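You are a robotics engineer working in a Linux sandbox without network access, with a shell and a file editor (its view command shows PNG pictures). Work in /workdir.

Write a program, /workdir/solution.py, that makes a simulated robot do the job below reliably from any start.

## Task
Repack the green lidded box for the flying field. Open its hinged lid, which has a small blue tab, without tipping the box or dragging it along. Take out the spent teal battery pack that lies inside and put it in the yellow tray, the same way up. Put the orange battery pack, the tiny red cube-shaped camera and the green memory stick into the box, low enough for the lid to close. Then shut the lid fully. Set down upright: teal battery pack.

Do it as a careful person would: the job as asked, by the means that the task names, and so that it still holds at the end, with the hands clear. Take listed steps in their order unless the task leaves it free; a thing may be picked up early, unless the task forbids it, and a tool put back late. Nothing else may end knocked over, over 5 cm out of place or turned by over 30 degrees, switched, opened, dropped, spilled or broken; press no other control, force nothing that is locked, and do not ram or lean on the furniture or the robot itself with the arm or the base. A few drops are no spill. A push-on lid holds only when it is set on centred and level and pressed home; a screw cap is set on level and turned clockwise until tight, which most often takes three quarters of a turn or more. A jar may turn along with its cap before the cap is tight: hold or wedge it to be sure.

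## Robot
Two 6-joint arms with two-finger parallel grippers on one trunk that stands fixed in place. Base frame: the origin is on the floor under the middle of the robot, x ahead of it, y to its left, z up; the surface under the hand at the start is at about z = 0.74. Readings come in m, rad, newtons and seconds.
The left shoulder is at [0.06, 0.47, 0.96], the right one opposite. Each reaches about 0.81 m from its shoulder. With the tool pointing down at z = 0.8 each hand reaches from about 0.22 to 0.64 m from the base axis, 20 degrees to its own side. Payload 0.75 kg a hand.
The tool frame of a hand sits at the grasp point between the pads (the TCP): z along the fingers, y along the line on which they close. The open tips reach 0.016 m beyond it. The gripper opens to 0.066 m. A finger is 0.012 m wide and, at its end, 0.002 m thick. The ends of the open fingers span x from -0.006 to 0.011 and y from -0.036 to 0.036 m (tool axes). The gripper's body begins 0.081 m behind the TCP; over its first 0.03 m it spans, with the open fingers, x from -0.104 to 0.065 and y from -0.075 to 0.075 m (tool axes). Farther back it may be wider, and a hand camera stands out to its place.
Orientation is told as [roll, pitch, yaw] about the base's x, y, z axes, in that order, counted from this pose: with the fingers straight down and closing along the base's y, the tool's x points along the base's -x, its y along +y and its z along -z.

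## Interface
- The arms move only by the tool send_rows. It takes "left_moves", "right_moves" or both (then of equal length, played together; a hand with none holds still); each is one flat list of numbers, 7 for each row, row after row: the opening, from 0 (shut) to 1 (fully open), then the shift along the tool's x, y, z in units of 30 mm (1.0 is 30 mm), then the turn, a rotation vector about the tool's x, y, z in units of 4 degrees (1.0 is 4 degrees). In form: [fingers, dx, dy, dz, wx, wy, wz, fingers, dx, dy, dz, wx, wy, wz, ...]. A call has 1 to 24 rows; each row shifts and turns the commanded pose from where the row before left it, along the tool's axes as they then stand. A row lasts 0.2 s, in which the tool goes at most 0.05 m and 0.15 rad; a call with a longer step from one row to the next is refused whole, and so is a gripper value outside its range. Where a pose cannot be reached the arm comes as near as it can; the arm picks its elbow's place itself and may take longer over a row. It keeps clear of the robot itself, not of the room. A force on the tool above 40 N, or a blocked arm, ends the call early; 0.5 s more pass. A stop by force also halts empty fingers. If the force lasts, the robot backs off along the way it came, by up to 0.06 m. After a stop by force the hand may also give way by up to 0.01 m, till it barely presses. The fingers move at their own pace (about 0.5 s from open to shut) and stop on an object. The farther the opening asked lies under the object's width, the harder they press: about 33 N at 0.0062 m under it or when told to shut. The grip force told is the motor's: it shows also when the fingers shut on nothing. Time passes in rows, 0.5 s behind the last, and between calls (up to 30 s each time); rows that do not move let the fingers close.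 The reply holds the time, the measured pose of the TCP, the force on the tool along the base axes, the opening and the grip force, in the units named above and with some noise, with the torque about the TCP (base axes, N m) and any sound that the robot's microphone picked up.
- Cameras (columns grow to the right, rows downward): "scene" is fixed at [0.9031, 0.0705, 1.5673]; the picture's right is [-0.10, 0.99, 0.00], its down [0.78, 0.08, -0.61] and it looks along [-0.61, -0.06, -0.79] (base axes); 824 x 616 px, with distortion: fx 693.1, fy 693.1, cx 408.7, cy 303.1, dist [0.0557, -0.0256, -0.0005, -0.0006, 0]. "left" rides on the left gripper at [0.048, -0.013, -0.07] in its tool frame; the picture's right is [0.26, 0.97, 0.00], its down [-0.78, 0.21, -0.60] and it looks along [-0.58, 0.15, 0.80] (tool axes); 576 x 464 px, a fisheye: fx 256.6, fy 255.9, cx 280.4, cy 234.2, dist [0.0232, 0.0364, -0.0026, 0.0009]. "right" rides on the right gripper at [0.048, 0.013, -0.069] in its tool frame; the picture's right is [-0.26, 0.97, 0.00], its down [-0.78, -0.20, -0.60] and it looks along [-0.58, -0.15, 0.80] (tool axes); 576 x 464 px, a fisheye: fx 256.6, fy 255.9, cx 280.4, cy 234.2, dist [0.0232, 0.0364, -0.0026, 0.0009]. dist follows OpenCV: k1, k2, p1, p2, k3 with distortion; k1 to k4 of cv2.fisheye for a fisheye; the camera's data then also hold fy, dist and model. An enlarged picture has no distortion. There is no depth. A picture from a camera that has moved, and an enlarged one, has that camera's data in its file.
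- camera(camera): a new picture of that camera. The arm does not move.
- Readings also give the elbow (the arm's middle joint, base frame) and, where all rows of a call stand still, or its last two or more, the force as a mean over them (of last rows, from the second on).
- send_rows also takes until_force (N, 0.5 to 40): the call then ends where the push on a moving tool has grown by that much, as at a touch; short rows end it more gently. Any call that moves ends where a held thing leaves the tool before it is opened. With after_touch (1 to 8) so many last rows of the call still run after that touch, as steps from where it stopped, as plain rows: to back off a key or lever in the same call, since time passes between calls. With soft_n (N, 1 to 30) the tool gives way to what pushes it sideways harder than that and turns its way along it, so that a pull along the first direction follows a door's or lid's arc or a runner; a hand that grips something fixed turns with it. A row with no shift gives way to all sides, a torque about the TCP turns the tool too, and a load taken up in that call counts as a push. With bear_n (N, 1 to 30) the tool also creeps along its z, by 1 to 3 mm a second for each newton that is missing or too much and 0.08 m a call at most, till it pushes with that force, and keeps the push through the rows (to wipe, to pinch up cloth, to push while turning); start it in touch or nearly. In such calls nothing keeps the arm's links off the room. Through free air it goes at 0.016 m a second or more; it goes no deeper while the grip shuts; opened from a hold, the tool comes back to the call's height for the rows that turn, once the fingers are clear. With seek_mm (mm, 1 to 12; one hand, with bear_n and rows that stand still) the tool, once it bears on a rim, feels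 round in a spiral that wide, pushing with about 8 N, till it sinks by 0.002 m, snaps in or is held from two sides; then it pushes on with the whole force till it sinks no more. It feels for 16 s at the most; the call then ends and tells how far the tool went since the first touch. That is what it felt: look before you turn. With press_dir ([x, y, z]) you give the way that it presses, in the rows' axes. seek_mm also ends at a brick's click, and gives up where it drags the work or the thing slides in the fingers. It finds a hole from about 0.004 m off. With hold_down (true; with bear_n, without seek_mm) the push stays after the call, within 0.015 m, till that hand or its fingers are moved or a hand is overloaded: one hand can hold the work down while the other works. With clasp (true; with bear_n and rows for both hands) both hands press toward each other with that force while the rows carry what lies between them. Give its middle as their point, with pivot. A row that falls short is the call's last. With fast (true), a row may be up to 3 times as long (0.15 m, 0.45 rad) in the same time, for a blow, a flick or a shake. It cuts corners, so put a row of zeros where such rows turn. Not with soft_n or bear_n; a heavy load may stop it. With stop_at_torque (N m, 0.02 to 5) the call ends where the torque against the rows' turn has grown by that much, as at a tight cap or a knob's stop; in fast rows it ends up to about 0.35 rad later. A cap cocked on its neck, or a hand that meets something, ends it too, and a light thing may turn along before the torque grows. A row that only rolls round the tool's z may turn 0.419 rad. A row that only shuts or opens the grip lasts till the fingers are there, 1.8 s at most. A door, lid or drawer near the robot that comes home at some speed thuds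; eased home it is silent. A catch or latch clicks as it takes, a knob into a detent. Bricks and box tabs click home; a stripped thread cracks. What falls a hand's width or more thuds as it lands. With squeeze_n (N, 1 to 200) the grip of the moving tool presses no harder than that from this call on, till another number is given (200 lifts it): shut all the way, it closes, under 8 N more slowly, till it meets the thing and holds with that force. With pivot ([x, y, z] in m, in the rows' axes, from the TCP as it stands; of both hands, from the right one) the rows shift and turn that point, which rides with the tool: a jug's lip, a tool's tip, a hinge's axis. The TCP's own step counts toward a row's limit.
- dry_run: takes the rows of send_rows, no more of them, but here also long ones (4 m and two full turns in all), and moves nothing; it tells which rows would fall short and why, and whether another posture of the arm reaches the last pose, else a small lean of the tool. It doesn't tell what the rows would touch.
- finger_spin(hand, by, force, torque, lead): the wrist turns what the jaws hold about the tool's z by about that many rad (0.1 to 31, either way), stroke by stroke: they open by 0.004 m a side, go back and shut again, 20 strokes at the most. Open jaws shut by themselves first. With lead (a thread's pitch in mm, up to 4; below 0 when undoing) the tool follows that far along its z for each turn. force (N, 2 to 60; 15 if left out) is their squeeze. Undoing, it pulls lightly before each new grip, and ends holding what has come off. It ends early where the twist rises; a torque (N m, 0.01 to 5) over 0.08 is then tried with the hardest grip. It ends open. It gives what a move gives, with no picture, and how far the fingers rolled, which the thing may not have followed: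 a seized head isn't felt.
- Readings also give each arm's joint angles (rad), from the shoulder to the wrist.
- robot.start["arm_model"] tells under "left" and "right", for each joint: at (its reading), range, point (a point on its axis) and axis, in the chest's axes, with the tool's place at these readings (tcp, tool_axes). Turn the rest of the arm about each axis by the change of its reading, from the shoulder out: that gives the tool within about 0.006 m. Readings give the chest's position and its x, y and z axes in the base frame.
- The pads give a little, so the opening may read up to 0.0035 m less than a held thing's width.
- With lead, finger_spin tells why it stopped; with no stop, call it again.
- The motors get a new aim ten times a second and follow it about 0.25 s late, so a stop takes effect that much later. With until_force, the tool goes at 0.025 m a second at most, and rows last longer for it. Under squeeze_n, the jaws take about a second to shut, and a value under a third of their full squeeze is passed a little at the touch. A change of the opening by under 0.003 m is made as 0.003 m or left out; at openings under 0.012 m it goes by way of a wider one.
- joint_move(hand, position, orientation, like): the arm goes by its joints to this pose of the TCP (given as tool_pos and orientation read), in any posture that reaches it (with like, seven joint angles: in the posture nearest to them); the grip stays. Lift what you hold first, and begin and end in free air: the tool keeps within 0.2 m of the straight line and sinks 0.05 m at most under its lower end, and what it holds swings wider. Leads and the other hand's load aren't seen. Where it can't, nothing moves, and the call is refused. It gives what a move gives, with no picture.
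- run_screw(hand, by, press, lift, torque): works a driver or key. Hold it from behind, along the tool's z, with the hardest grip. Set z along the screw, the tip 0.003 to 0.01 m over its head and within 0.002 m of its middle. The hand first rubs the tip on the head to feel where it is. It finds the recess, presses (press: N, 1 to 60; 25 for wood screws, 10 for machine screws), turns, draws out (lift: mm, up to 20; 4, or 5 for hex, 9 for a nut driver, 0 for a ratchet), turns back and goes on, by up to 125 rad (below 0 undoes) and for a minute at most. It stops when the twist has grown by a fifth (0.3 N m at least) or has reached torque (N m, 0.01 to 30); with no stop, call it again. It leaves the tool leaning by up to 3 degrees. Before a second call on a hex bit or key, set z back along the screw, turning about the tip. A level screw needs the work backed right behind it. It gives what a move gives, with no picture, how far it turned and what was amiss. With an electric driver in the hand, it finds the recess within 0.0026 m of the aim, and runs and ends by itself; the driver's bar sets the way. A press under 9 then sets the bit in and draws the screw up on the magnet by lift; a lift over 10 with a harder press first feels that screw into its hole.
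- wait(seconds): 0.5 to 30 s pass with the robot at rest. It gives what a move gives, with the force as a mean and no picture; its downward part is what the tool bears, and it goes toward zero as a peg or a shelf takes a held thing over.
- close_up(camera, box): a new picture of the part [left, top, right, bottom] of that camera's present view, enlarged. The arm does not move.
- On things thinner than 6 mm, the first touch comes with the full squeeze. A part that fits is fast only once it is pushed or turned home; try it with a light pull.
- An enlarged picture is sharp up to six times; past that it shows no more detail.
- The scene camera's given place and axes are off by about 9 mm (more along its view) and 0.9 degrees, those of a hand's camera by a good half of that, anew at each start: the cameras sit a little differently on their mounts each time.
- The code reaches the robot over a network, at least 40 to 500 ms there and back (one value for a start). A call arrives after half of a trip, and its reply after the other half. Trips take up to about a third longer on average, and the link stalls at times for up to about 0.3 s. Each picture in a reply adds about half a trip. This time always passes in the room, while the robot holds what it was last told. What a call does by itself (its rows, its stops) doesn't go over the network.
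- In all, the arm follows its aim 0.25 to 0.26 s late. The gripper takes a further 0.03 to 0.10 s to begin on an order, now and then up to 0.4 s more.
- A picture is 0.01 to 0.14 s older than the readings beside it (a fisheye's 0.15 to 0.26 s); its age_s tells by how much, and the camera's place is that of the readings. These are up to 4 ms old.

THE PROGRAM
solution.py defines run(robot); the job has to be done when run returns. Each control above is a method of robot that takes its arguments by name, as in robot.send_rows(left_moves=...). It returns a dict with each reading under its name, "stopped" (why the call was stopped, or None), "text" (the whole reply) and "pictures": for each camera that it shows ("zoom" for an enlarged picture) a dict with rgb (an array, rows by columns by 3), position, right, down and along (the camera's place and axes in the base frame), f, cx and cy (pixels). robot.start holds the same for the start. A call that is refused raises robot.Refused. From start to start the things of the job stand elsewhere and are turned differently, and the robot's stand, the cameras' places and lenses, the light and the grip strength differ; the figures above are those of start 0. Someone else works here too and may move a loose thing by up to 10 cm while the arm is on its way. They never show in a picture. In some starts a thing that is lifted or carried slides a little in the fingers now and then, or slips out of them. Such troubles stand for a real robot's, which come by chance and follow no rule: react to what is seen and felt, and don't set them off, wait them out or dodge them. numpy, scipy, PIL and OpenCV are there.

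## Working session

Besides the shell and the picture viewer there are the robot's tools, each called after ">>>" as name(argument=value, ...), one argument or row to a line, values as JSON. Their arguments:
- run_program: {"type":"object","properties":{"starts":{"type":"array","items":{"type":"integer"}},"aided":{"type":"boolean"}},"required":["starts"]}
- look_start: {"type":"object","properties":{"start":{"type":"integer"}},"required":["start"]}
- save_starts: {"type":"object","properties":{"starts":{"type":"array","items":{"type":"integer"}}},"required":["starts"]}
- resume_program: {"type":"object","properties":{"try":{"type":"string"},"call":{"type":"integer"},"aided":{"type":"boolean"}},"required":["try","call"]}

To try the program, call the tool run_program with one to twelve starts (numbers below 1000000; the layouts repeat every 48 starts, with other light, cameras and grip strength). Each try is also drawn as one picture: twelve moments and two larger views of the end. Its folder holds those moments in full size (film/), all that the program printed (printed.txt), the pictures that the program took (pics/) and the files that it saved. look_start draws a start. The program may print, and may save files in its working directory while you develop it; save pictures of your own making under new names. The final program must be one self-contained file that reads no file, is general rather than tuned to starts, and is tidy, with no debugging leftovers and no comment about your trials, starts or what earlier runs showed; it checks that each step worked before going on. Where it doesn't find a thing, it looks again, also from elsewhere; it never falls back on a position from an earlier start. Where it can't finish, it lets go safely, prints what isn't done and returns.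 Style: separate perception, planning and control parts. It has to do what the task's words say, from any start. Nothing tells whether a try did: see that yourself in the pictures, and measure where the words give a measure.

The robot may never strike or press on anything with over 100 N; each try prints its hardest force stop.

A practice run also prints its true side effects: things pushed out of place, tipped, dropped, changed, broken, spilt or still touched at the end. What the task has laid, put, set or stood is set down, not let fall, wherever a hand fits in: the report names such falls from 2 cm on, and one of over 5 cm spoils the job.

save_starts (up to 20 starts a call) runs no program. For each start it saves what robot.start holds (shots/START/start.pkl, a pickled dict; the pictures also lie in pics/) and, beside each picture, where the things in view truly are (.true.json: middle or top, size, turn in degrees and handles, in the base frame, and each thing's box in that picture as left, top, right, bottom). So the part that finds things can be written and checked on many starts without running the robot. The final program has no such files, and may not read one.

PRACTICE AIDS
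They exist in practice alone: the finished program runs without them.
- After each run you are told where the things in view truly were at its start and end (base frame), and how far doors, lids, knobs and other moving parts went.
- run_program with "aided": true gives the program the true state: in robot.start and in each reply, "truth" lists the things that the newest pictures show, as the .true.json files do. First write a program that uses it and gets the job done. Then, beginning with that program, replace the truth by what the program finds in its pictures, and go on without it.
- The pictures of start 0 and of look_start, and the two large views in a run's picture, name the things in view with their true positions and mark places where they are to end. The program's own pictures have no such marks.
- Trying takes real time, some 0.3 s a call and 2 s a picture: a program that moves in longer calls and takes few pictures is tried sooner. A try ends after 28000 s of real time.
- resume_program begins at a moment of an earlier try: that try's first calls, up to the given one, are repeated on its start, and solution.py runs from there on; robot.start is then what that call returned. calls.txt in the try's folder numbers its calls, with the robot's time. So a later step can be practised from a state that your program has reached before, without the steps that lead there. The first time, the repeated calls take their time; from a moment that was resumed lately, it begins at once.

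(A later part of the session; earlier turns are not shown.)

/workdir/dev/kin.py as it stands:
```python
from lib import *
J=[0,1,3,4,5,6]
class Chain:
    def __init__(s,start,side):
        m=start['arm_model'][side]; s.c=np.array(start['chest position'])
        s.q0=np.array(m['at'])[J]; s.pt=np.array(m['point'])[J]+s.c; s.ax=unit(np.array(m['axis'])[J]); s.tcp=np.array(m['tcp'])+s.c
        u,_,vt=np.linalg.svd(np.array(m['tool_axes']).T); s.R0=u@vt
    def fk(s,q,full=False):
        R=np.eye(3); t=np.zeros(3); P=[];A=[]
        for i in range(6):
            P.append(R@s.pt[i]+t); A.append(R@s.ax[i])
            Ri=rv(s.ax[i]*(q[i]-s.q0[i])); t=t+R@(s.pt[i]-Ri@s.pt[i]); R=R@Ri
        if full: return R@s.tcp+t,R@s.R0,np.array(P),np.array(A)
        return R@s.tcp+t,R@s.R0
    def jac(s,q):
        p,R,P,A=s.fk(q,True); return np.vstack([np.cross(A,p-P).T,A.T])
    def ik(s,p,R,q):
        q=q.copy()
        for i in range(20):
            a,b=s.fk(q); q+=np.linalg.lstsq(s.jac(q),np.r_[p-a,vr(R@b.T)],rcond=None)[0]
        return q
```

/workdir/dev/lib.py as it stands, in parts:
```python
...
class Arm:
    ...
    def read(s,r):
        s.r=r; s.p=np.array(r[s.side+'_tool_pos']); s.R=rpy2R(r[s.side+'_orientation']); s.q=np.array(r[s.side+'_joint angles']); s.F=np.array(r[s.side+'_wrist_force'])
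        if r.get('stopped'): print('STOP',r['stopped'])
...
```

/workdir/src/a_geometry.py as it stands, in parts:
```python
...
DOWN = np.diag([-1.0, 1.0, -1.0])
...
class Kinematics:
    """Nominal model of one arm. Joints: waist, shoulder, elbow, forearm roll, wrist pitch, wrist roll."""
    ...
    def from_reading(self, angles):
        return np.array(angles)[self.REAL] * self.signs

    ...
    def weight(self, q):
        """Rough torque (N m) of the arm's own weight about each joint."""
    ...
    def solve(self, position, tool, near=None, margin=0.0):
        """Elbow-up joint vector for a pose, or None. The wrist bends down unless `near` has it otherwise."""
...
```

View /workdir/v/a.png

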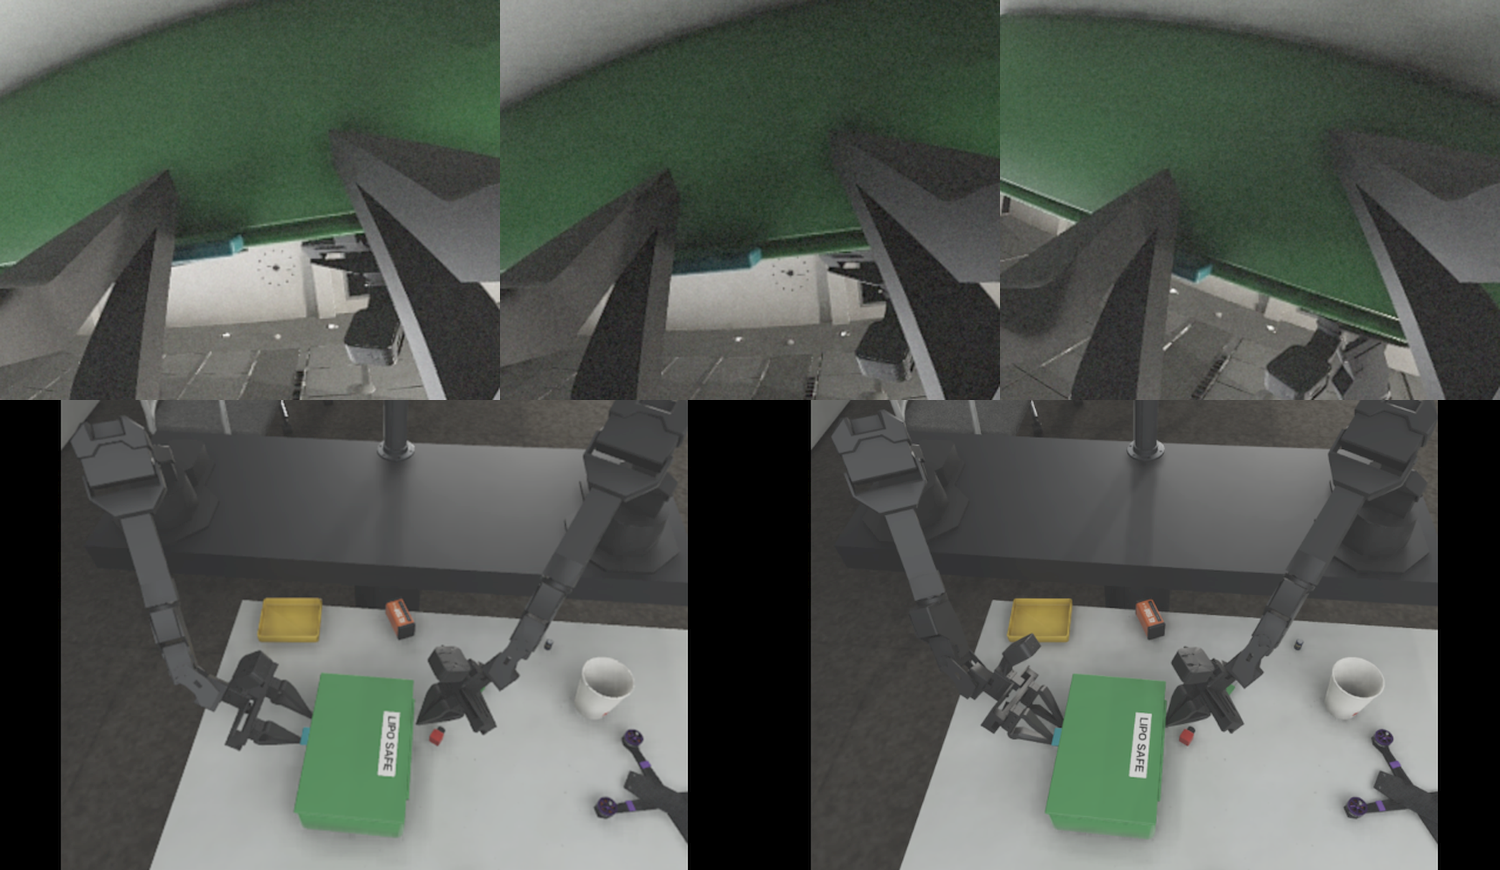

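```bash
cd /workdir; ls; ls dev src runs; cat src/a_geometry.py; cat dev/hyst_run.py; cat dev/hyst.py
```

```text
dev
mont.py
pics
runs
shots
solution.py
src
start0
summ.py
v
dev:
__pycache__
cal.pkl
cal.py
chk.py
exp.py
fing.py
fitlib.py
geo.py
hyst.py
hyst_run.py
kin.py
kp.py
lib.py
mkcal.py
mv.py
tarm.py
vf.py
vf2.py
x005.pkl

runs:
004_start0
005_start0
005_start13
005_start6
006_start0
007_start0
008_start40
009_start40
010_start0
011_start0
012_start0
013_start0
014_start0
014_start13
015_start0
015_start13
016_start0
016_start13
017_start0
018_start0
018_start13
018_start6

src:
a_geometry.py
import numpy as np
import cv2
from scipy import ndimage
from scipy.spatial import ConvexHull
from scipy.spatial.transform import Rotation

# ----------------------------------------------------------------------------
# Geometry
# ----------------------------------------------------------------------------

X, Y, Z = np.eye(3)
DOWN = np.diag([-1.0, 1.0, -1.0])
rad = np.radians


def unit(v):
    v = np.asarray(v, float)
    return v / (np.linalg.norm(v, axis=-1, keepdims=True) + 1e-12)


def turn(vector):
    """Rotation matrix of a rotation vector."""
    return Rotation.from_rotvec(np.asarray(vector, float)).as_matrix()


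def turn_vector(matrix):
    return Rotation.from_matrix(matrix).as_rotvec()


def about(axis, angle):
    """Rotation matrices about the base axis number `axis`, for any array of angles."""
    angle = np.asarray(angle, float)
    i, j = (axis + 1) % 3, (axis + 2) % 3
    m = np.zeros(angle.shape + (3, 3))
    m[..., axis, axis] = 1.0
    m[..., i, i] = m[..., j, j] = np.cos(angle)
    m[..., j, i] = np.sin(angle)
    m[..., i, j] = -m[..., j, i]
    return m


def rot_x(angle):
    return about(0, angle)


def rot_y(angle):
    return about(1, angle)


def rot_z(angle):
    return about(2, angle)


def wrap(angle, period=2 * np.pi):
    return (angle + period / 2) % period - period / 2


class Kinematics:
    """Nominal model of one arm. Joints: waist, shoulder, elbow, forearm roll, wrist pitch, wrist roll."""

    REAL = [0, 1, 3, 4, 5, 6]

    def __init__(self, start, side):
        model = start["arm_model"][side]
        mirror = np.sign(model["axis"][0][2])
        self.signs = np.array([mirror, 1, 1, mirror, 1, mirror])
        shoulder, elbow, wrist = (np.array(model["point"][i]) for i in (1, 3, 5))
        self.shoulder = shoulder + start["chest position"]
        self.upper = np.linalg.norm(elbow - shoulder)
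        self.fore = np.linalg.norm(wrist - elbow)
        self.hand = np.linalg.norm(np.array(model["tcp"]) - wrist)
        heading = rot_z(mirror * model["at"][0]) @ X
        self.crook = np.arctan2((elbow - shoulder) @ heading, (elbow - shoulder)[2]) - model["at"][1]
        self.low, self.high = np.array(model["range"], float)[self.REAL].T

    def from_reading(self, angles):
        return np.array(angles)[self.REAL] * self.signs

    def to_reading(self, q):
        return [float(v) for v in np.insert(q * self.signs, 2, 0.0)]

    def links(self, q):
        """Elbow, wrist, TCP, tool axes and joint axes, for any array of joint vectors."""
        q = np.asarray(q, float)
        waist = rot_z(q[..., 0])
        elbow = self.shoulder + self.upper * (waist @ rot_y(q[..., 1] + self.crook))[..., 2]
        fore = waist @ rot_y(q[..., 1] + q[..., 2]) @ rot_z(q[..., 3])
        wrist = elbow + self.fore * fore[..., 2]
        tool = fore @ rot_y(q[..., 4]) @ rot_z(q[..., 5])
        axes = np.stack([waist[..., 2], waist[..., 1], waist[..., 1], fore[..., 2], fore[..., 1], tool[..., 2]], -2)
        return elbow, wrist, wrist + self.hand * tool[..., 2], tool, axes

    def pose(self, q):
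        return self.links(q)[2:4]

    def jacobian(self, q):
        elbow, wrist, tcp, _, axes = self.links(q)
        pivots = np.array([self.shoulder, self.shoulder, elbow, wrist, wrist, wrist])
        return np.vstack([np.cross(axes, tcp - pivots).T, axes.T])

    def weight(self, q):
        """Rough torque (N m) of the arm's own weight about each joint."""
        elbow, wrist, _, tool, axes = self.links(q)
        hand = wrist + 0.08 * tool[..., 2] - 0.01 * tool[..., 0]
        masses = [(1, 0.8, (self.shoulder + elbow) / 2), (2, 0.8, (elbow + wrist) / 2), (5, 0.9, hand)]
        pivots = [self.shoulder, self.shoulder, elbow, wrist, wrist, wrist]
        torque = np.zeros(np.shape(q))
        for i in range(1, 6):
            lever = sum(mass * (centre - pivots[i]) for last, mass, centre in masses if last >= i)
            torque[..., i] = 9.8 * (lever[..., 0] * axes[..., i, 1] - lever[..., 1] * axes[..., i, 0])
        return torque

    def solve(self, position, tool, near=None, margin=0.0):
        """Elbow-up joint vector for a pose, or None. The wrist bends down unless `near` has it otherwise."""
        reach = position - self.hand * tool[:, 2] - self.shoulder
        span = np.linalg.norm(reach)
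        cosine = (span ** 2 - self.upper ** 2 - self.fore ** 2) / (2 * self.upper * self.fore)
        if abs(cosine) > 1:
            return None
        bend = np.arccos(cosine)
        lift = np.arctan2(np.hypot(*reach[:2]), reach[2])
        lift -= np.arctan2(self.fore * np.sin(bend), self.upper + self.fore * cosine)
        q = np.array([np.arctan2(reach[1], reach[0]), lift - self.crook, bend + self.crook, 0, 0, 0])
        m = (rot_z(q[0]) @ rot_y(q[1] + q[2])).T @ tool
        q[3:] = np.arctan2(m[1, 2], m[0, 2]), np.arccos(np.clip(m[2, 2], -1, 1)), np.arctan2(m[2, 1], -m[2, 0])
        if near is not None:
            if abs(wrap(q[3] - near[3])) > np.pi / 2:
                q[3:] = q[3] + np.pi, -q[4], q[5] + np.pi
            q[[3, 5]] = near[[3, 5]] + wrap(q[[3, 5]] - near[[3, 5]])
        return q if np.all((q > self.low + margin) & (q < self.high - margin)) else None
import sys,pickle; exec(open('/workdir/src/a_geometry.py').read())
def run(robot):
    K={s:Kinematics(robot.start,s) for s in('right','left')}; rng=np.random.default_rng(1); log=[]; cmd={}
    def rpy(R): return [float(v) for v in Rotation.from_matrix(R@DOWN).as_euler('xyz')]
    def target(s):
        k=K[s]; m=k.signs[0]
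        while 1:
            r=rng.uniform(.3,.72); az=m*rng.uniform(0,0.5); p=k.shoulder+r*(rot_z(az)@X); p[2]=rng.uniform(.92,1.02)
            R=turn(np.cross(-Z,rot_z(az+rng.uniform(-.9,.9))@X)*rng.uniform(0,1.0))@rot_z(az+rng.uniform(-1,1))@DOWN
            q=k.solve(p,R,margin=.2)
            if q is not None and q[2]>.55 and q[4]>.3 and m*p[1]<-.12: return q
    for s in K:
        q=target(s); p,R=K[s].pose(q); r=robot.joint_move(hand=s,position=[float(v) for v in p],orientation=rpy(R),like=K[s].to_reading(q)); cmd[s]=q
    for it in range(70):
        if it%5==0: tg={s:target(s) for s in K}; n=22
        else: tg={s:cmd[s]+rng.normal(size=6)*[.02,.03,.03,.03,.03,.04]*rng.choice([.4,1.5]) for s in K}; n=int(rng.choice([2,5]))
        mv={}
        for s in K:
            tg[s]=cmd[s]+(tg[s]-cmd[s])*min(1,n*.1/abs(tg[s]-cmd[s]).sum(),n*0.04/abs(tg[s]-cmd[s])[:3].sum()/.7)
            P,R=K[s].pose(np.linspace(cmd[s],tg[s],n+1)); mv[s+'_moves']=[float(v) for i in range(n) for v in [1,*(R[i].T@(P[i+1]-P[i])/.03),*(turn_vector(R[i].T@R[i+1])/rad(4))]]; cmd[s]=tg[s]
        r=robot.send_rows(**mv); log.append((dict(cmd),{k:v for k,v in r.items() if k not in('pictures','truth')},n))
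        if r['stopped']: print(r['stopped']); break
    pickle.dump((robot.start,log),open('log.pkl','wb'))
exec(open('/workdir/src/a_geometry.py').read())
import pickle, matplotlib; matplotlib.use('Agg'); import matplotlib.pyplot as plt
fig,ax=plt.subplots(2,6,figsize=(20,7))
for s,mk in zip([0,13,6],'o^s'):
    st,log=pickle.load(open(f'runs/018_start{s}/log.pkl','rb'))
    for row,sd in enumerate(['right','left']):
        k=Kinematics(st,sd); C=np.array([l[0][sd] for l in log]); Q=np.array([k.from_reading(l[1][sd+'_joint angles']) for l in log])
        dq=np.diff(Q,axis=0); e=(Q-C)[1:]; g=k.weight(Q[1:])
        for j in range(6):
            for sg,c in((1,'r'),(-1,'b')):
                m=sg*dq[:,j]>0.004; ax[row,j].plot(g[m,j] if 0<j<5 else dq[m,j],e[m,j]*1000,c+mk,ms=4,mfc='none' if s==13 else c,alpha=.7)
plt.tight_layout(); plt.savefig('v/a.png',dpi=75)
```

```bash
cd /workdir; cat dev/tarm.py; cat dev/exp.py; cat dev/lib.py
```

```text
from kin import *
def torques(ch,q):
    p,R,PP,A=ch.fk(q,True)
    return np.array([sum(m_*np.cross(c_-PP[i],[0,0,-9.8])@A[i] for j,m_,c_ in [(1,.8,(PP[1]+PP[2])/2),(2,.8,(PP[2]+PP[4])/2),(5,.9,PP[4]+.08*R[:,2]-0.01*R[:,0])] if j>=i) for i in range(6)])
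def frame(z,y):
    z=unit(z); y=np.array(y,float); y=unit(y-z*(y@z)); return np.c_[np.cross(y,z),y,z]
class TArm(Arm):
    def __init__(s,robot,side,x,start=None):
        s.x=x; s.ch=Chain(start or robot.start,side); Arm.__init__(s,robot,side)
    def err(s,q):
        e=s.ch.jac(q)@(s.x[:6]+s.x[12:18]*torques(s.ch,q)); e[:3]+=s.x[18:21]; return e
    def true(s):
        e=s.err(s.q[J]); return s.p+e[:3],rv(e[3:])@s.R
    def toread(s,p,R):
        q=s.q[J].copy(); p0,R0=s.p,s.R
        for t in np.linspace(0.2,1,5): q=s.ch.ik(p0+(p-p0)*t,rv(vr(R@R0.T)*t)@R0,q)
        for i in range(2):
            e=s.err(q); pr,Rr=p-e[:3],rv(-e[3:])@R; q=s.ch.ik(pr,Rr,q)
        return pr,Rr
    def tgo(s,p,R,**kw): s.go(*s.toread(np.array(p,float),R),**kw)
    def pt(s,v): p,R=s.true(); return p+R@np.array(v)
def both(A,steps,n=1,**kw):
    """steps: {side:(dp world, dw world)}"""
    mv={}
    for a in A:
        dp,dw=steps.get(a.side,(np.zeros(3),np.zeros(3))); rows=[]; dp=np.array(dp,float); dw=np.array(dw,float)
        for i in range(n):
            w=a.Rc.T@dw/n; rows+=[a.grip,*(a.Rc.T@dp/n/0.03),*(w/D(4))]; a.Rc=a.Rc@rv(w)
        a.pc=a.pc+dp; mv[a.side+'_moves']=[float(v) for v in rows]
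    r=A[0].robot.send_rows(**mv,**kw)
    for a in A: a.read(r)
    return r
from tarm import *
np.set_printoptions(suppress=True,linewidth=200,precision=0)
CAL=pickle.load(open('/workdir/dev/cal.pkl','rb'))
def tr(r): return {t['name']:t for t in r['truth']}
def setup(robot):
    b=np.array(tr(robot.start)['battery safe']['centre']); b[2]=0.74
    S={0.544:0}.get(round(b[0],3),13)
    a=TArm(robot,'right',CAL[S,'right']); l=TArm(robot,'left',CAL[S,'left'])
    def st(tag,cam=None):
        r=max(a.r,l.r,key=lambda r:r['t']); a.read({**r,'stopped':None}); l.read({**r,'stopped':None})
        if cam: r=robot.camera(camera=cam)
        T=tr(r); B=T['battery safe']
        print(tag,'R',(a.pt([0.004,0,.016])-b)*1000,a.F,a.r['right_width'],a.r['right_grip_force'],'L',(l.pt([0.004,0,.016])-b)*1000,l.F,'box',(np.array(B['centre'])-b-[0,0,.035])*1000,B['yaw'],B['tilt'],'lid',T['battery safe lid']['now'],[l for l in a.r['text'].split('\n') if not l.startswith(('left','right','chest','t:'))] or '')
        return T
    return b,a,l,st
Z=[0,0,0]
import numpy as np, cv2, pickle
from scipy.spatial.transform import Rotation as Rot
DOWN=np.diag([-1.,1.,-1.])
def rv(v): return Rot.from_rotvec(np.asarray(v,float)).as_matrix()
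def vr(R): return Rot.from_matrix(R).as_rotvec()
def rpy2R(o): return Rot.from_euler('xyz',o).as_matrix()@DOWN
def R2rpy(R): return Rot.from_matrix(R@DOWN).as_euler('xyz')
def Rz(a): return rv([0,0,a])
def Rx(a): return rv([a,0,0])
def Ry(a): return rv([0,a,0])
D=np.radians
def unit(v): v=np.asarray(v,float); return v/np.linalg.norm(v,axis=-1,keepdims=True)
class Cam:
    def __init__(s,p):
        s.p=np.array(p['position'],float); R=np.array([p['right'],p['down'],p['along']],float).T
        u,_,vt=np.linalg.svd(R); s.R=u@vt
        s.f=np.array([p['f'],p.get('fy',p['f'])]); s.c=np.array([p['cx'],p['cy']])
        s.dist=np.array(p.get('dist',[0]*5),float); s.fish=p.get('model')=='fisheye'; s.rgb=p.get('rgb')
        s.K=np.array([[s.f[0],0,s.c[0]],[0,s.f[1],s.c[1]],[0,0,1]])
    def rays(s,uv):
        uv=np.asarray(uv,float).reshape(-1,2)
        if s.fish:
            m=(uv-s.c)/s.f; td=np.linalg.norm(m,axis=1)+1e-12; t=td.copy(); k=s.dist
            for _ in range(8):
                t2=t*t; t-= (t*(1+t2*(k[0]+t2*(k[1]+t2*(k[2]+t2*k[3]))))-td)/(1+t2*(3*k[0]+t2*(5*k[1]+t2*(7*k[2]+t2*9*k[3]))))
            return np.c_[m*(np.sin(t)/td)[:,None],np.cos(t)]
        m=cv2.undistortPoints(uv[:,None],s.K,s.dist)[:,0]
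        return unit(np.c_[m,np.ones(len(m))])
    def projc(s,X):
        X=np.asarray(X,float).reshape(-1,3)
        if s.fish:
            r=np.hypot(X[:,0],X[:,1])+1e-12; t=np.arctan2(r,X[:,2]); t2=t*t; k=s.dist
            return X[:,:2]*(t*(1+t2*(k[0]+t2*(k[1]+t2*(k[2]+t2*k[3]))))/r)[:,None]*s.f+s.c
        return cv2.projectPoints(X,np.zeros(3),np.zeros(3),s.K,s.dist)[0][:,0]
    def proj(s,X): return s.projc((np.asarray(X,float).reshape(-1,3)-s.p)@s.R)
    def onplane(s,uv,z):
        r=s.rays(uv)@s.R.T; return s.p+r*((z-s.p[2])/r[:,2])[:,None]
class Arm:
    def __init__(s,robot,side,r=None):
        s.robot=robot; s.side=side; s.read(r or robot.start); s.Rc=s.R.copy(); s.pc=s.p.copy(); s.grip=s.r[side+'_width']/0.066 if s.r[side+'_grip_force']<3 else 0.
    def read(s,r):
        s.r=r; s.p=np.array(r[s.side+'_tool_pos']); s.R=rpy2R(r[s.side+'_orientation']); s.q=np.array(r[s.side+'_joint angles']); s.F=np.array(r[s.side+'_wrist_force'])
        if r.get('stopped'): print('STOP',r['stopped'])
    def path(s,poses,step=0.03,rot=0.12,grip=None,**kw):
        """poses: commanded poses"""
        if grip is not None: s.grip=grip
        rows=[]
        for p,R in poses:
            dp=p-s.pc; w=vr(s.Rc.T@R); n=max(1,int(np.ceil(max(np.linalg.norm(dp)/step,np.linalg.norm(w)/rot))))
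            for i in range(n):
                rows.append([min(1,max(0,s.grip)),*(s.Rc.T@dp/n/0.03),*(w/n/D(4))]); s.Rc=s.Rc@rv(w/n)
            s.pc=np.array(p,float)
        for i in range(0,len(rows),24):
            s.read(s.robot.send_rows(**{s.side+'_moves':[float(x) for r in rows[i:i+24] for x in r]},**kw))
            if s.r['stopped']: break
        return s.r
    def go(s,p,R=None,fix=1,**kw):
        p=np.array(p,float); R=s.R if R is None else R
        for i in range(fix+1):
            s.path([(s.pc+p-s.p, R@s.R.T@s.Rc)],**kw)
            if s.r['stopped']: break
    def hold(s,grip,n=3,**kw):
        s.grip=grip; s.read(s.robot.send_rows(**{s.side+'_moves':[grip,0,0,0,0,0,0]*n},**kw))
    def show(s,tag=''):
        print(tag,'t',s.r['t'],'p',s.p,'off',np.round((s.p-s.pc)*1000,1),'rot',np.round(np.degrees(vr(s.R@s.Rc.T)),1),'F',s.F,'w',s.r[s.side+'_width'],s.r[s.side+'_grip_force'],{k:v for k,v in s.r.items() if 'sound' in k or 'hear' in k})
```

```bash
cd /workdir; cat > dev/hyst.py <<'E'
exec(open('/workdir/src/a_geometry.py').read())
import pickle
np.set_printoptions(suppress=True,linewidth=200,precision=1)
for s in [0,13,6]:
    st,log=pickle.load(open(f'runs/018_start{s}/log.pkl','rb'))
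    for row,sd in enumerate(['right','left']):
        k=Kinematics(st,sd); C=np.array([l[0][sd] for l in log]); Q=np.array([k.from_reading(l[1][sd+'_joint angles']) for l in log])
        dq=np.diff(Q,axis=0); e=(Q-C)[1:]*1000; g=k.weight(Q[1:]); n=np.array([l[2] for l in log])[1:]
        print(s,sd,len(log))
        for j in range(6):
            out=''
            for sg in (1,-1):
                m=sg*dq[:,j]>0.004
                if 0<j<5:
                    A=np.c_[np.ones(m.sum()),g[m,j]]; c=np.linalg.lstsq(A,e[m,j],rcond=None)[0]; r=e[m,j]-A@c
                else: c=[e[m,j].mean(),0]; r=e[m,j]-c[0]
                out+=f' dir{sg:+d} n{m.sum():2d} mean {e[m,j].mean():6.1f} sd {e[m,j].std():4.1f} c {c[0]:6.1f} {c[1]:6.2f} res {r.std():4.1f} |'
            print('  ',j,out,'g %.1f..%.1f'%(g[:,j].min(),g[:,j].max()))
E
python dev/hyst.py
```

```text
0 right 70
   0  dir+1 n18 mean   -2.7 sd  1.7 c   -2.7   0.00 res  1.7 | dir-1 n26 mean    2.8 sd  1.5 c    2.8   0.00 res  1.5 | g 0.0..0.0
   1  dir+1 n22 mean    3.5 sd  3.6 c   -7.3   1.48 res  2.5 | dir-1 n21 mean   33.7 sd  7.3 c   10.0   4.34 res  1.9 | g 3.5..10.0
   2  dir+1 n27 mean   -0.9 sd  2.8 c  -31.1   7.75 res  2.5 | dir-1 n28 mean   14.4 sd  4.2 c   -1.9   4.10 res  4.1 | g 3.6..4.3
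   3  dir+1 n31 mean   -1.7 sd  3.8 c   -2.0  14.00 res  3.3 | dir-1 n30 mean    4.2 sd  4.6 c    2.0  17.37 res  3.9 | g -0.2..0.4
   4  dir+1 n29 mean   -0.6 sd  4.1 c    0.8  -5.68 res  4.1 | dir-1 n20 mean    6.4 sd  3.5 c    5.2   4.33 res  3.5 | g 0.1..0.4
   5  dir+1 n27 mean   -4.2 sd  4.5 c   -4.2   0.00 res  4.5 | dir-1 n28 mean    1.8 sd  4.8 c    1.8   0.00 res  4.8 | g -0.0..0.0
0 left 70
   0  dir+1 n19 mean   -4.0 sd  1.4 c   -4.0   0.00 res  1.4 | dir-1 n32 mean    2.0 sd  1.3 c    2.0   0.00 res  1.3 | g 0.0..0.0
   1  dir+1 n26 mean    5.2 sd  3.2 c   -2.4   0.90 res  3.0 | dir-1 n22 mean   41.8 sd  6.9 c   12.6   4.04 res  3.3 | g 4.8..9.9
   2  dir+1 n21 mean   -0.1 sd  4.6 c  -52.1  13.02 res  4.2 | dir-1 n33 mean   13.6 sd  5.0 c   15.6  -0.49 res  5.0 | g 3.6..4.3
   3  dir+1 n33 mean    0.2 sd  4.4 c   -0.6  15.62 res  4.0 | dir-1 n27 mean    6.7 sd  3.9 c    4.2  20.03 res  3.5 | g -0.2..0.2
   4  dir+1 n32 mean   -0.6 sd  4.7 c   -2.7   8.72 res  4.6 | dir-1 n31 mean    5.7 sd  4.4 c    3.8   6.21 res  4.4 | g 0.0..0.5
   5  dir+1 n28 mean   -2.2 sd  4.0 c   -2.2   0.00 res  4.0 | dir-1 n34 mean    0.4 sd  4.5 c    0.4   0.00 res  4.5 | g -0.0..0.1
13 right 70
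   0  dir+1 n22 mean   -1.5 sd  2.6 c   -1.5   0.00 res  2.6 | dir-1 n25 mean    2.8 sd  2.6 c    2.8   0.00 res  2.6 | g 0.0..0.0
   1  dir+1 n24 mean    2.8 sd  4.7 c  -13.1   2.24 res  2.2 | dir-1 n21 mean   35.8 sd  7.5 c   11.8   4.41 res  2.2 | g 3.5..10.0
   2  dir+1 n28 mean    0.3 sd  5.0 c   37.7  -9.61 res  4.8 | dir-1 n30 mean   11.1 sd  4.8 c   39.8  -7.23 res  4.7 | g 3.6..4.3
   3  dir+1 n31 mean   -1.4 sd  4.7 c   -2.2  21.75 res  3.7 | dir-1 n32 mean    3.8 sd  4.4 c    1.9  17.34 res  3.4 | g -0.2..0.4
   4  dir+1 n31 mean    1.9 sd  4.8 c    2.1  -1.09 res  4.8 | dir-1 n21 mean    6.1 sd  4.5 c   -1.8  28.55 res  4.0 | g 0.1..0.4
   5  dir+1 n28 mean   -3.0 sd  4.8 c   -3.0   0.00 res  4.8 | dir-1 n32 mean    2.2 sd  5.5 c    2.2   0.00 res  5.5 | g -0.0..0.0
13 left 70
   0  dir+1 n19 mean   -2.9 sd  2.2 c   -2.9   0.00 res  2.2 | dir-1 n33 mean    1.5 sd  1.7 c    1.5   0.00 res  1.7 | g 0.0..0.0
   1  dir+1 n31 mean    9.1 sd  7.5 c  -13.7   2.69 res  6.5 | dir-1 n21 mean   40.0 sd  5.9 c   15.1   3.52 res  3.0 | g 4.8..9.9
   2  dir+1 n23 mean    2.5 sd  7.8 c -105.1  26.95 res  6.6 | dir-1 n32 mean   11.6 sd  7.7 c   24.8  -3.26 res  7.7 | g 3.6..4.3
   3  dir+1 n31 mean    0.7 sd  2.9 c    0.3   6.27 res  2.7 | dir-1 n28 mean    6.9 sd  2.7 c    6.2   6.33 res  2.6 | g -0.2..0.2
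   4  dir+1 n26 mean   -0.3 sd  5.1 c   -4.2  15.60 res  4.8 | dir-1 n32 mean    4.1 sd  5.0 c    3.1   3.08 res  5.0 | g 0.0..0.5
   5  dir+1 n30 mean   -3.6 sd  3.9 c   -3.6   0.00 res  3.9 | dir-1 n33 mean    1.8 sd  3.5 c    1.8   0.00 res  3.5 | g -0.0..0.1
6 right 70
   0  dir+1 n19 mean   -2.8 sd  1.5 c   -2.8   0.00 res  1.5 | dir-1 n25 mean    3.1 sd  1.7 c    3.1   0.00 res  1.7 | g 0.0..0.0
   1  dir+1 n23 mean    3.6 sd  3.8 c   -8.5   1.67 res  2.4 | dir-1 n23 mean   35.7 sd  7.0 c   15.1   3.73 res  2.7 | g 3.5..10.0
   2  dir+1 n26 mean    0.5 sd  5.5 c  -24.4   6.37 res  5.4 | dir-1 n27 mean   12.2 sd  4.0 c   19.6  -1.86 res  4.0 | g 3.6..4.3
   3  dir+1 n29 mean   -3.3 sd  5.0 c   -3.9  25.02 res  3.7 | dir-1 n29 mean    4.9 sd  4.7 c    2.0  24.24 res  3.1 | g -0.2..0.3
   4  dir+1 n31 mean    1.0 sd  3.8 c    2.8  -7.61 res  3.8 | dir-1 n23 mean    7.5 sd  4.6 c    5.9   5.79 res  4.6 | g 0.1..0.4
   5  dir+1 n25 mean   -4.0 sd  4.3 c   -4.0   0.00 res  4.3 | dir-1 n34 mean    2.4 sd  5.4 c    2.4   0.00 res  5.4 | g -0.0..0.0
6 left 70
   0  dir+1 n21 mean   -2.8 sd  1.6 c   -2.8   0.00 res  1.6 | dir-1 n35 mean    2.2 sd  1.2 c    2.2   0.00 res  1.2 | g 0.0..0.0
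   1  dir+1 n26 mean    7.4 sd  6.0 c  -20.2   3.23 res  4.1 | dir-1 n20 mean   43.4 sd  7.0 c   11.2   4.54 res  2.0 | g 4.8..10.0
   2  dir+1 n21 mean   -3.5 sd  4.6 c    6.1  -2.41 res  4.6 | dir-1 n30 mean    9.2 sd  8.3 c   58.4 -12.15 res  8.0 | g 3.6..4.3
   3  dir+1 n32 mean   -0.9 sd  3.3 c   -1.4  11.02 res  2.9 | dir-1 n28 mean    6.7 sd  3.9 c    3.9  24.82 res  3.0 | g -0.2..0.2
   4  dir+1 n29 mean    1.5 sd  6.0 c   -3.7  20.99 res  5.6 | dir-1 n34 mean    7.9 sd  4.4 c    5.4   7.97 res  4.4 | g 0.0..0.5
   5  dir+1 n24 mean   -3.1 sd  3.3 c   -3.1   0.00 res  3.3 | dir-1 n31 mean    3.7 sd  4.2 c    3.7   0.00 res  4.2 | g -0.0..0.1
```

```bash
cd /workdir; cat > dev/hyst2.py <<'E'
exec(open('/workdir/src/a_geometry.py').read())
import pickle
np.set_printoptions(suppress=True,linewidth=200,precision=1)
for s in [0,13]:
    st,log=pickle.load(open(f'runs/018_start{s}/log.pkl','rb'))
    for row,sd in enumerate(['right']):
        k=Kinematics(st,sd); C=np.array([l[0][sd] for l in log]); Q=np.array([k.from_reading(l[1][sd+'_joint angles']) for l in log])
        Q2=np.array([k.solve(np.array(l[1][sd+'_tool_pos']),Rotation.from_euler('xyz',l[1][sd+'_orientation']).as_matrix()@DOWN,near=q) for l,q in zip(log,Q)])
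        print((Q2-Q).mean(0)*1000,(Q2-Q).std(0)*1000)
        for i in range(1,22): print(log[i][2],(C[i]-C[i-1])*1000,'\t',(Q[i]-C[i])*1000)
print(log[3][1]['text'])
E
python dev/hyst2.py
```

```text
[-0.   0.4 -0.5 -0.1 -0.7  0.7] [0.8 0.9 1.3 1.2 1.1 1.5]
5 [-21.7 -22.7  -2.1  -5.1   2.6   3.5] 	 [ 4.1 37.5  1.8  2.2 -0.2 -5.5]
5 [  1.3   1.3 -14.7  -8.2  -0.9 -15.1] 	 [-0.3 34.2 16.6  7.4  1.6  1.6]
5 [-24.5  32.9 -22.6  39.6 -48.2  54.9] 	 [ 3.3  3.3 15.1 -1.1  9.9 -3.2]
5 [ -3.7   2.8   9.1 -19.8   3.1  19.6] 	 [2.  3.4 4.  1.6 3.8 0.2]
22 [ 113.9 -436.7  630.3 -114.1 -302.5 -524.8] 	 [-1.9 25.1 -1.3  0.8  7.3  7. ]
2 [ -1.1   0.4 -17.1   4.   -7.8  13.8] 	 [ 0.2 22.7 11.9  3.8 12.1 -5.8]
2 [-5.5  1.7 -2.3 10.2  0.4  0.2] 	 [ 4.7 21.  13.1 -5.4  9.7 -0. ]
2 [ 11.9  73.5 -28.9 -36.1  17.  -32.4] 	 [-6.1 -1.5 14.   8.7 -2.3 -2.7]
5 [-28.5   0.3 -50.6 -49.2  65.6  -3.2] 	 [ 5.4  1.2 18.6  1.8 -6.9  1.5]
22 [ -54.9  179.6 -279.9 -448.9   16.  1220.8] 	 [ 2.3 -0.4 17.5  8.7 -1.8 -7.3]
2 [  5.1  15.8   5.9   1.9 -11.2  45.9] 	 [-2.8 -0.2 10.6  4.8  8.4 -6.2]
5 [  7.7 -32.5   0.5 -19.4  13.3   2.7] 	 [-3.5 32.3 10.1  9.2 -1.9  0.1]
5 [ -0.7 -57.   84.  -43.6 -13.3  30.1] 	 [-0.8 31.3 -2.9  8.8  8.4 -4. ]
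5 [  0.5  -3.5   9.   -3.9  -1.6 -10.6] 	 [-1.2 31.8 -3.   3.7  3.   4.6]
22 [ -18.3 -124.1  181.3  526.8   21.3  -27.2] 	 [ 3.1 27.9 -4.2 -1.1  0.8  0.8]
5 [-2.7 -0.7  2.9 -9.   8.1 -7.5] 	 [-1.2 25.6 -2.2  7.9  1.6 -9.6]
2 [  1.2 -61.2   1.3  -2.5  40.4 -54.9] 	 [-0.3 25.9 -1.4  3.3 -2.8  0.2]
5 [ -0.3 -21.4   7.5  10.3  -5.4  -4.5] 	 [ 1.  26.2 -4.  -4.9  7.6  4.8]
2 [ 30.    6.5  35.2   6.1  11.8 -47. ] 	 [-1.1 19.7 -1.2 -2.  -0.3 11.7]
22 [  -36.5   315.4  -431.1   -59.9    19.6 -1337.4] 	 [ 2.5  0.4 18.  -3.1 -2.9 10.2]
2 [-11.2  -0.4 -20.   16.7  -1.  -10.3] 	 [ 3.7  4.8 14.  -4.8  2.1  3.4]
[-0.2 -0.1  0.3 -0.1 -0.7  0.8] [0.7 1.  1.2 1.  1.2 1.2]
5 [-21.7 -22.7  -2.1  -5.1   2.6   3.5] 	 [ 1.1 35.4  9.1  4.2 -4.4 -5.5]
5 [  1.3   1.3 -14.7  -8.2  -0.9 -15.1] 	 [ 0.7 34.1 16.9  3.4 -1.6 -2.4]
5 [-24.5  32.9 -22.6  39.6 -48.2  54.9] 	 [ 5.3  1.2 13.4 -3.2  6.7  0.8]
5 [ -3.7   2.8   9.1 -19.8   3.1  19.6] 	 [ 3.   0.3  6.3 -0.4  1.6 -2.8]
22 [ 113.9 -436.8  630.4 -114.1 -302.5 -524.9] 	 [-3.9 28.1  0.9  3.8  0.1  0. ]
2 [ -1.1   0.4 -17.1   4.   -7.8  13.8] 	 [ -0.8  25.7  11.    3.8   8.  -10.8]
2 [-5.5  1.7 -2.3 10.2  0.4  0.2] 	 [ 0.8 23.  11.3 -1.5  6.6 -2. ]
2 [ 11.9  73.5 -28.9 -36.1  17.  -32.4] 	 [-1.1 -5.5 10.2 -0.4  4.6  0.4]
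5 [-28.5   0.3 -50.6 -49.2  65.6  -3.2] 	 [ 3.4 -0.8 13.8  3.8 -1.   0.6]
22 [ -54.9  179.6 -280.  -448.8   15.9 1220.7] 	 [ 0.3 -0.5 12.8 12.6 -1.9 -7.2]
2 [  5.1  15.8   5.9   1.9 -11.2  45.9] 	 [-2.8 -2.3  6.8  4.7  4.2 -6.1]
5 [  7.7 -32.5   0.5 -19.4  13.3   2.7] 	 [-5.5 32.3  4.3 12.1  1.9 -6.8]
5 [ -0.7 -57.   84.  -43.6 -13.3  30.1] 	 [-2.8 31.2  1.3  6.7  4.3 -0.9]
5 [  0.5  -3.5   9.   -3.9  -1.6 -10.6] 	 [ 0.8 31.7  0.3  7.6  5.9 -4.2]
22 [ -18.3 -124.1  181.3  526.7   21.3  -27.1] 	 [-0.9 27.9  2.9 -4.1  0.6 -1.1]
5 [-2.7 -0.7  2.9 -9.   8.1 -7.5] 	 [ 1.9 27.6  1.   4.9 -2.5 -0.6]
2 [  1.2 -61.2   1.3  -2.5  40.4 -54.9] 	 [ 0.7 26.8  6.7 -1.7 -4.  10.3]
5 [ -0.3 -21.4   7.5  10.3  -5.4  -4.5] 	 [ 3.  28.2  3.2 -1.9  2.4  4.8]
2 [ 30.    6.5  35.2   6.1  11.8 -47. ] 	 [-2.1 19.7 -1.  -1.   1.6  0.8]
22 [  -36.5   315.4  -431.2   -59.9    19.6 -1337.3] 	 [ 7.5 -2.7 17.2 -2.1  4.  15.1]
2 [-11.2  -0.4 -20.   16.7  -1.  -10.3] 	 [ 5.7  2.7 11.2 -5.8  6.9  4.4]
t: 15.0
left_tool_pos: [0.5786, 0.3579, 0.9877]
left_orientation: [-0.539, -0.131, 0.434]
left_wrist_force: [12.2, -0.1, -1.8]
left_torque: [-0.13, 0.26, -0.14]
left_width: 0.0661
left_grip_force: 0.1
left_joint angles: [0.063, 0.363, 0.0, 1.415, 0.482, 1.035, 0.279]
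left_elbow: [0.222, 0.46, 1.2189]
right_tool_pos: [0.4843, -0.309, 0.9539]
right_orientation: [0.056, -0.178, 0.101]
right_wrist_force: [-13.2, -4.6, -1.5]
right_torque: [-0.21, 0.26, 0.07]
right_width: 0.0661
right_grip_force: 0.1
right_joint angles: [0.36, 0.241, 0.0, 1.623, 0.01, 1.091, 0.248]
right_elbow: [0.1811, -0.4251, 1.2369]
left joints allow a turn about the tool's z of: [3.316, -2.793]
right joints allow a turn about the tool's z of: [2.793, -3.316]
chest position: [-0.0, 0.0001, 0.96]
chest axes: [[1.0, 0.0, 0.0], [0.0, 1.0, 0.0], [0.0, 0.0, 1.0]]
```

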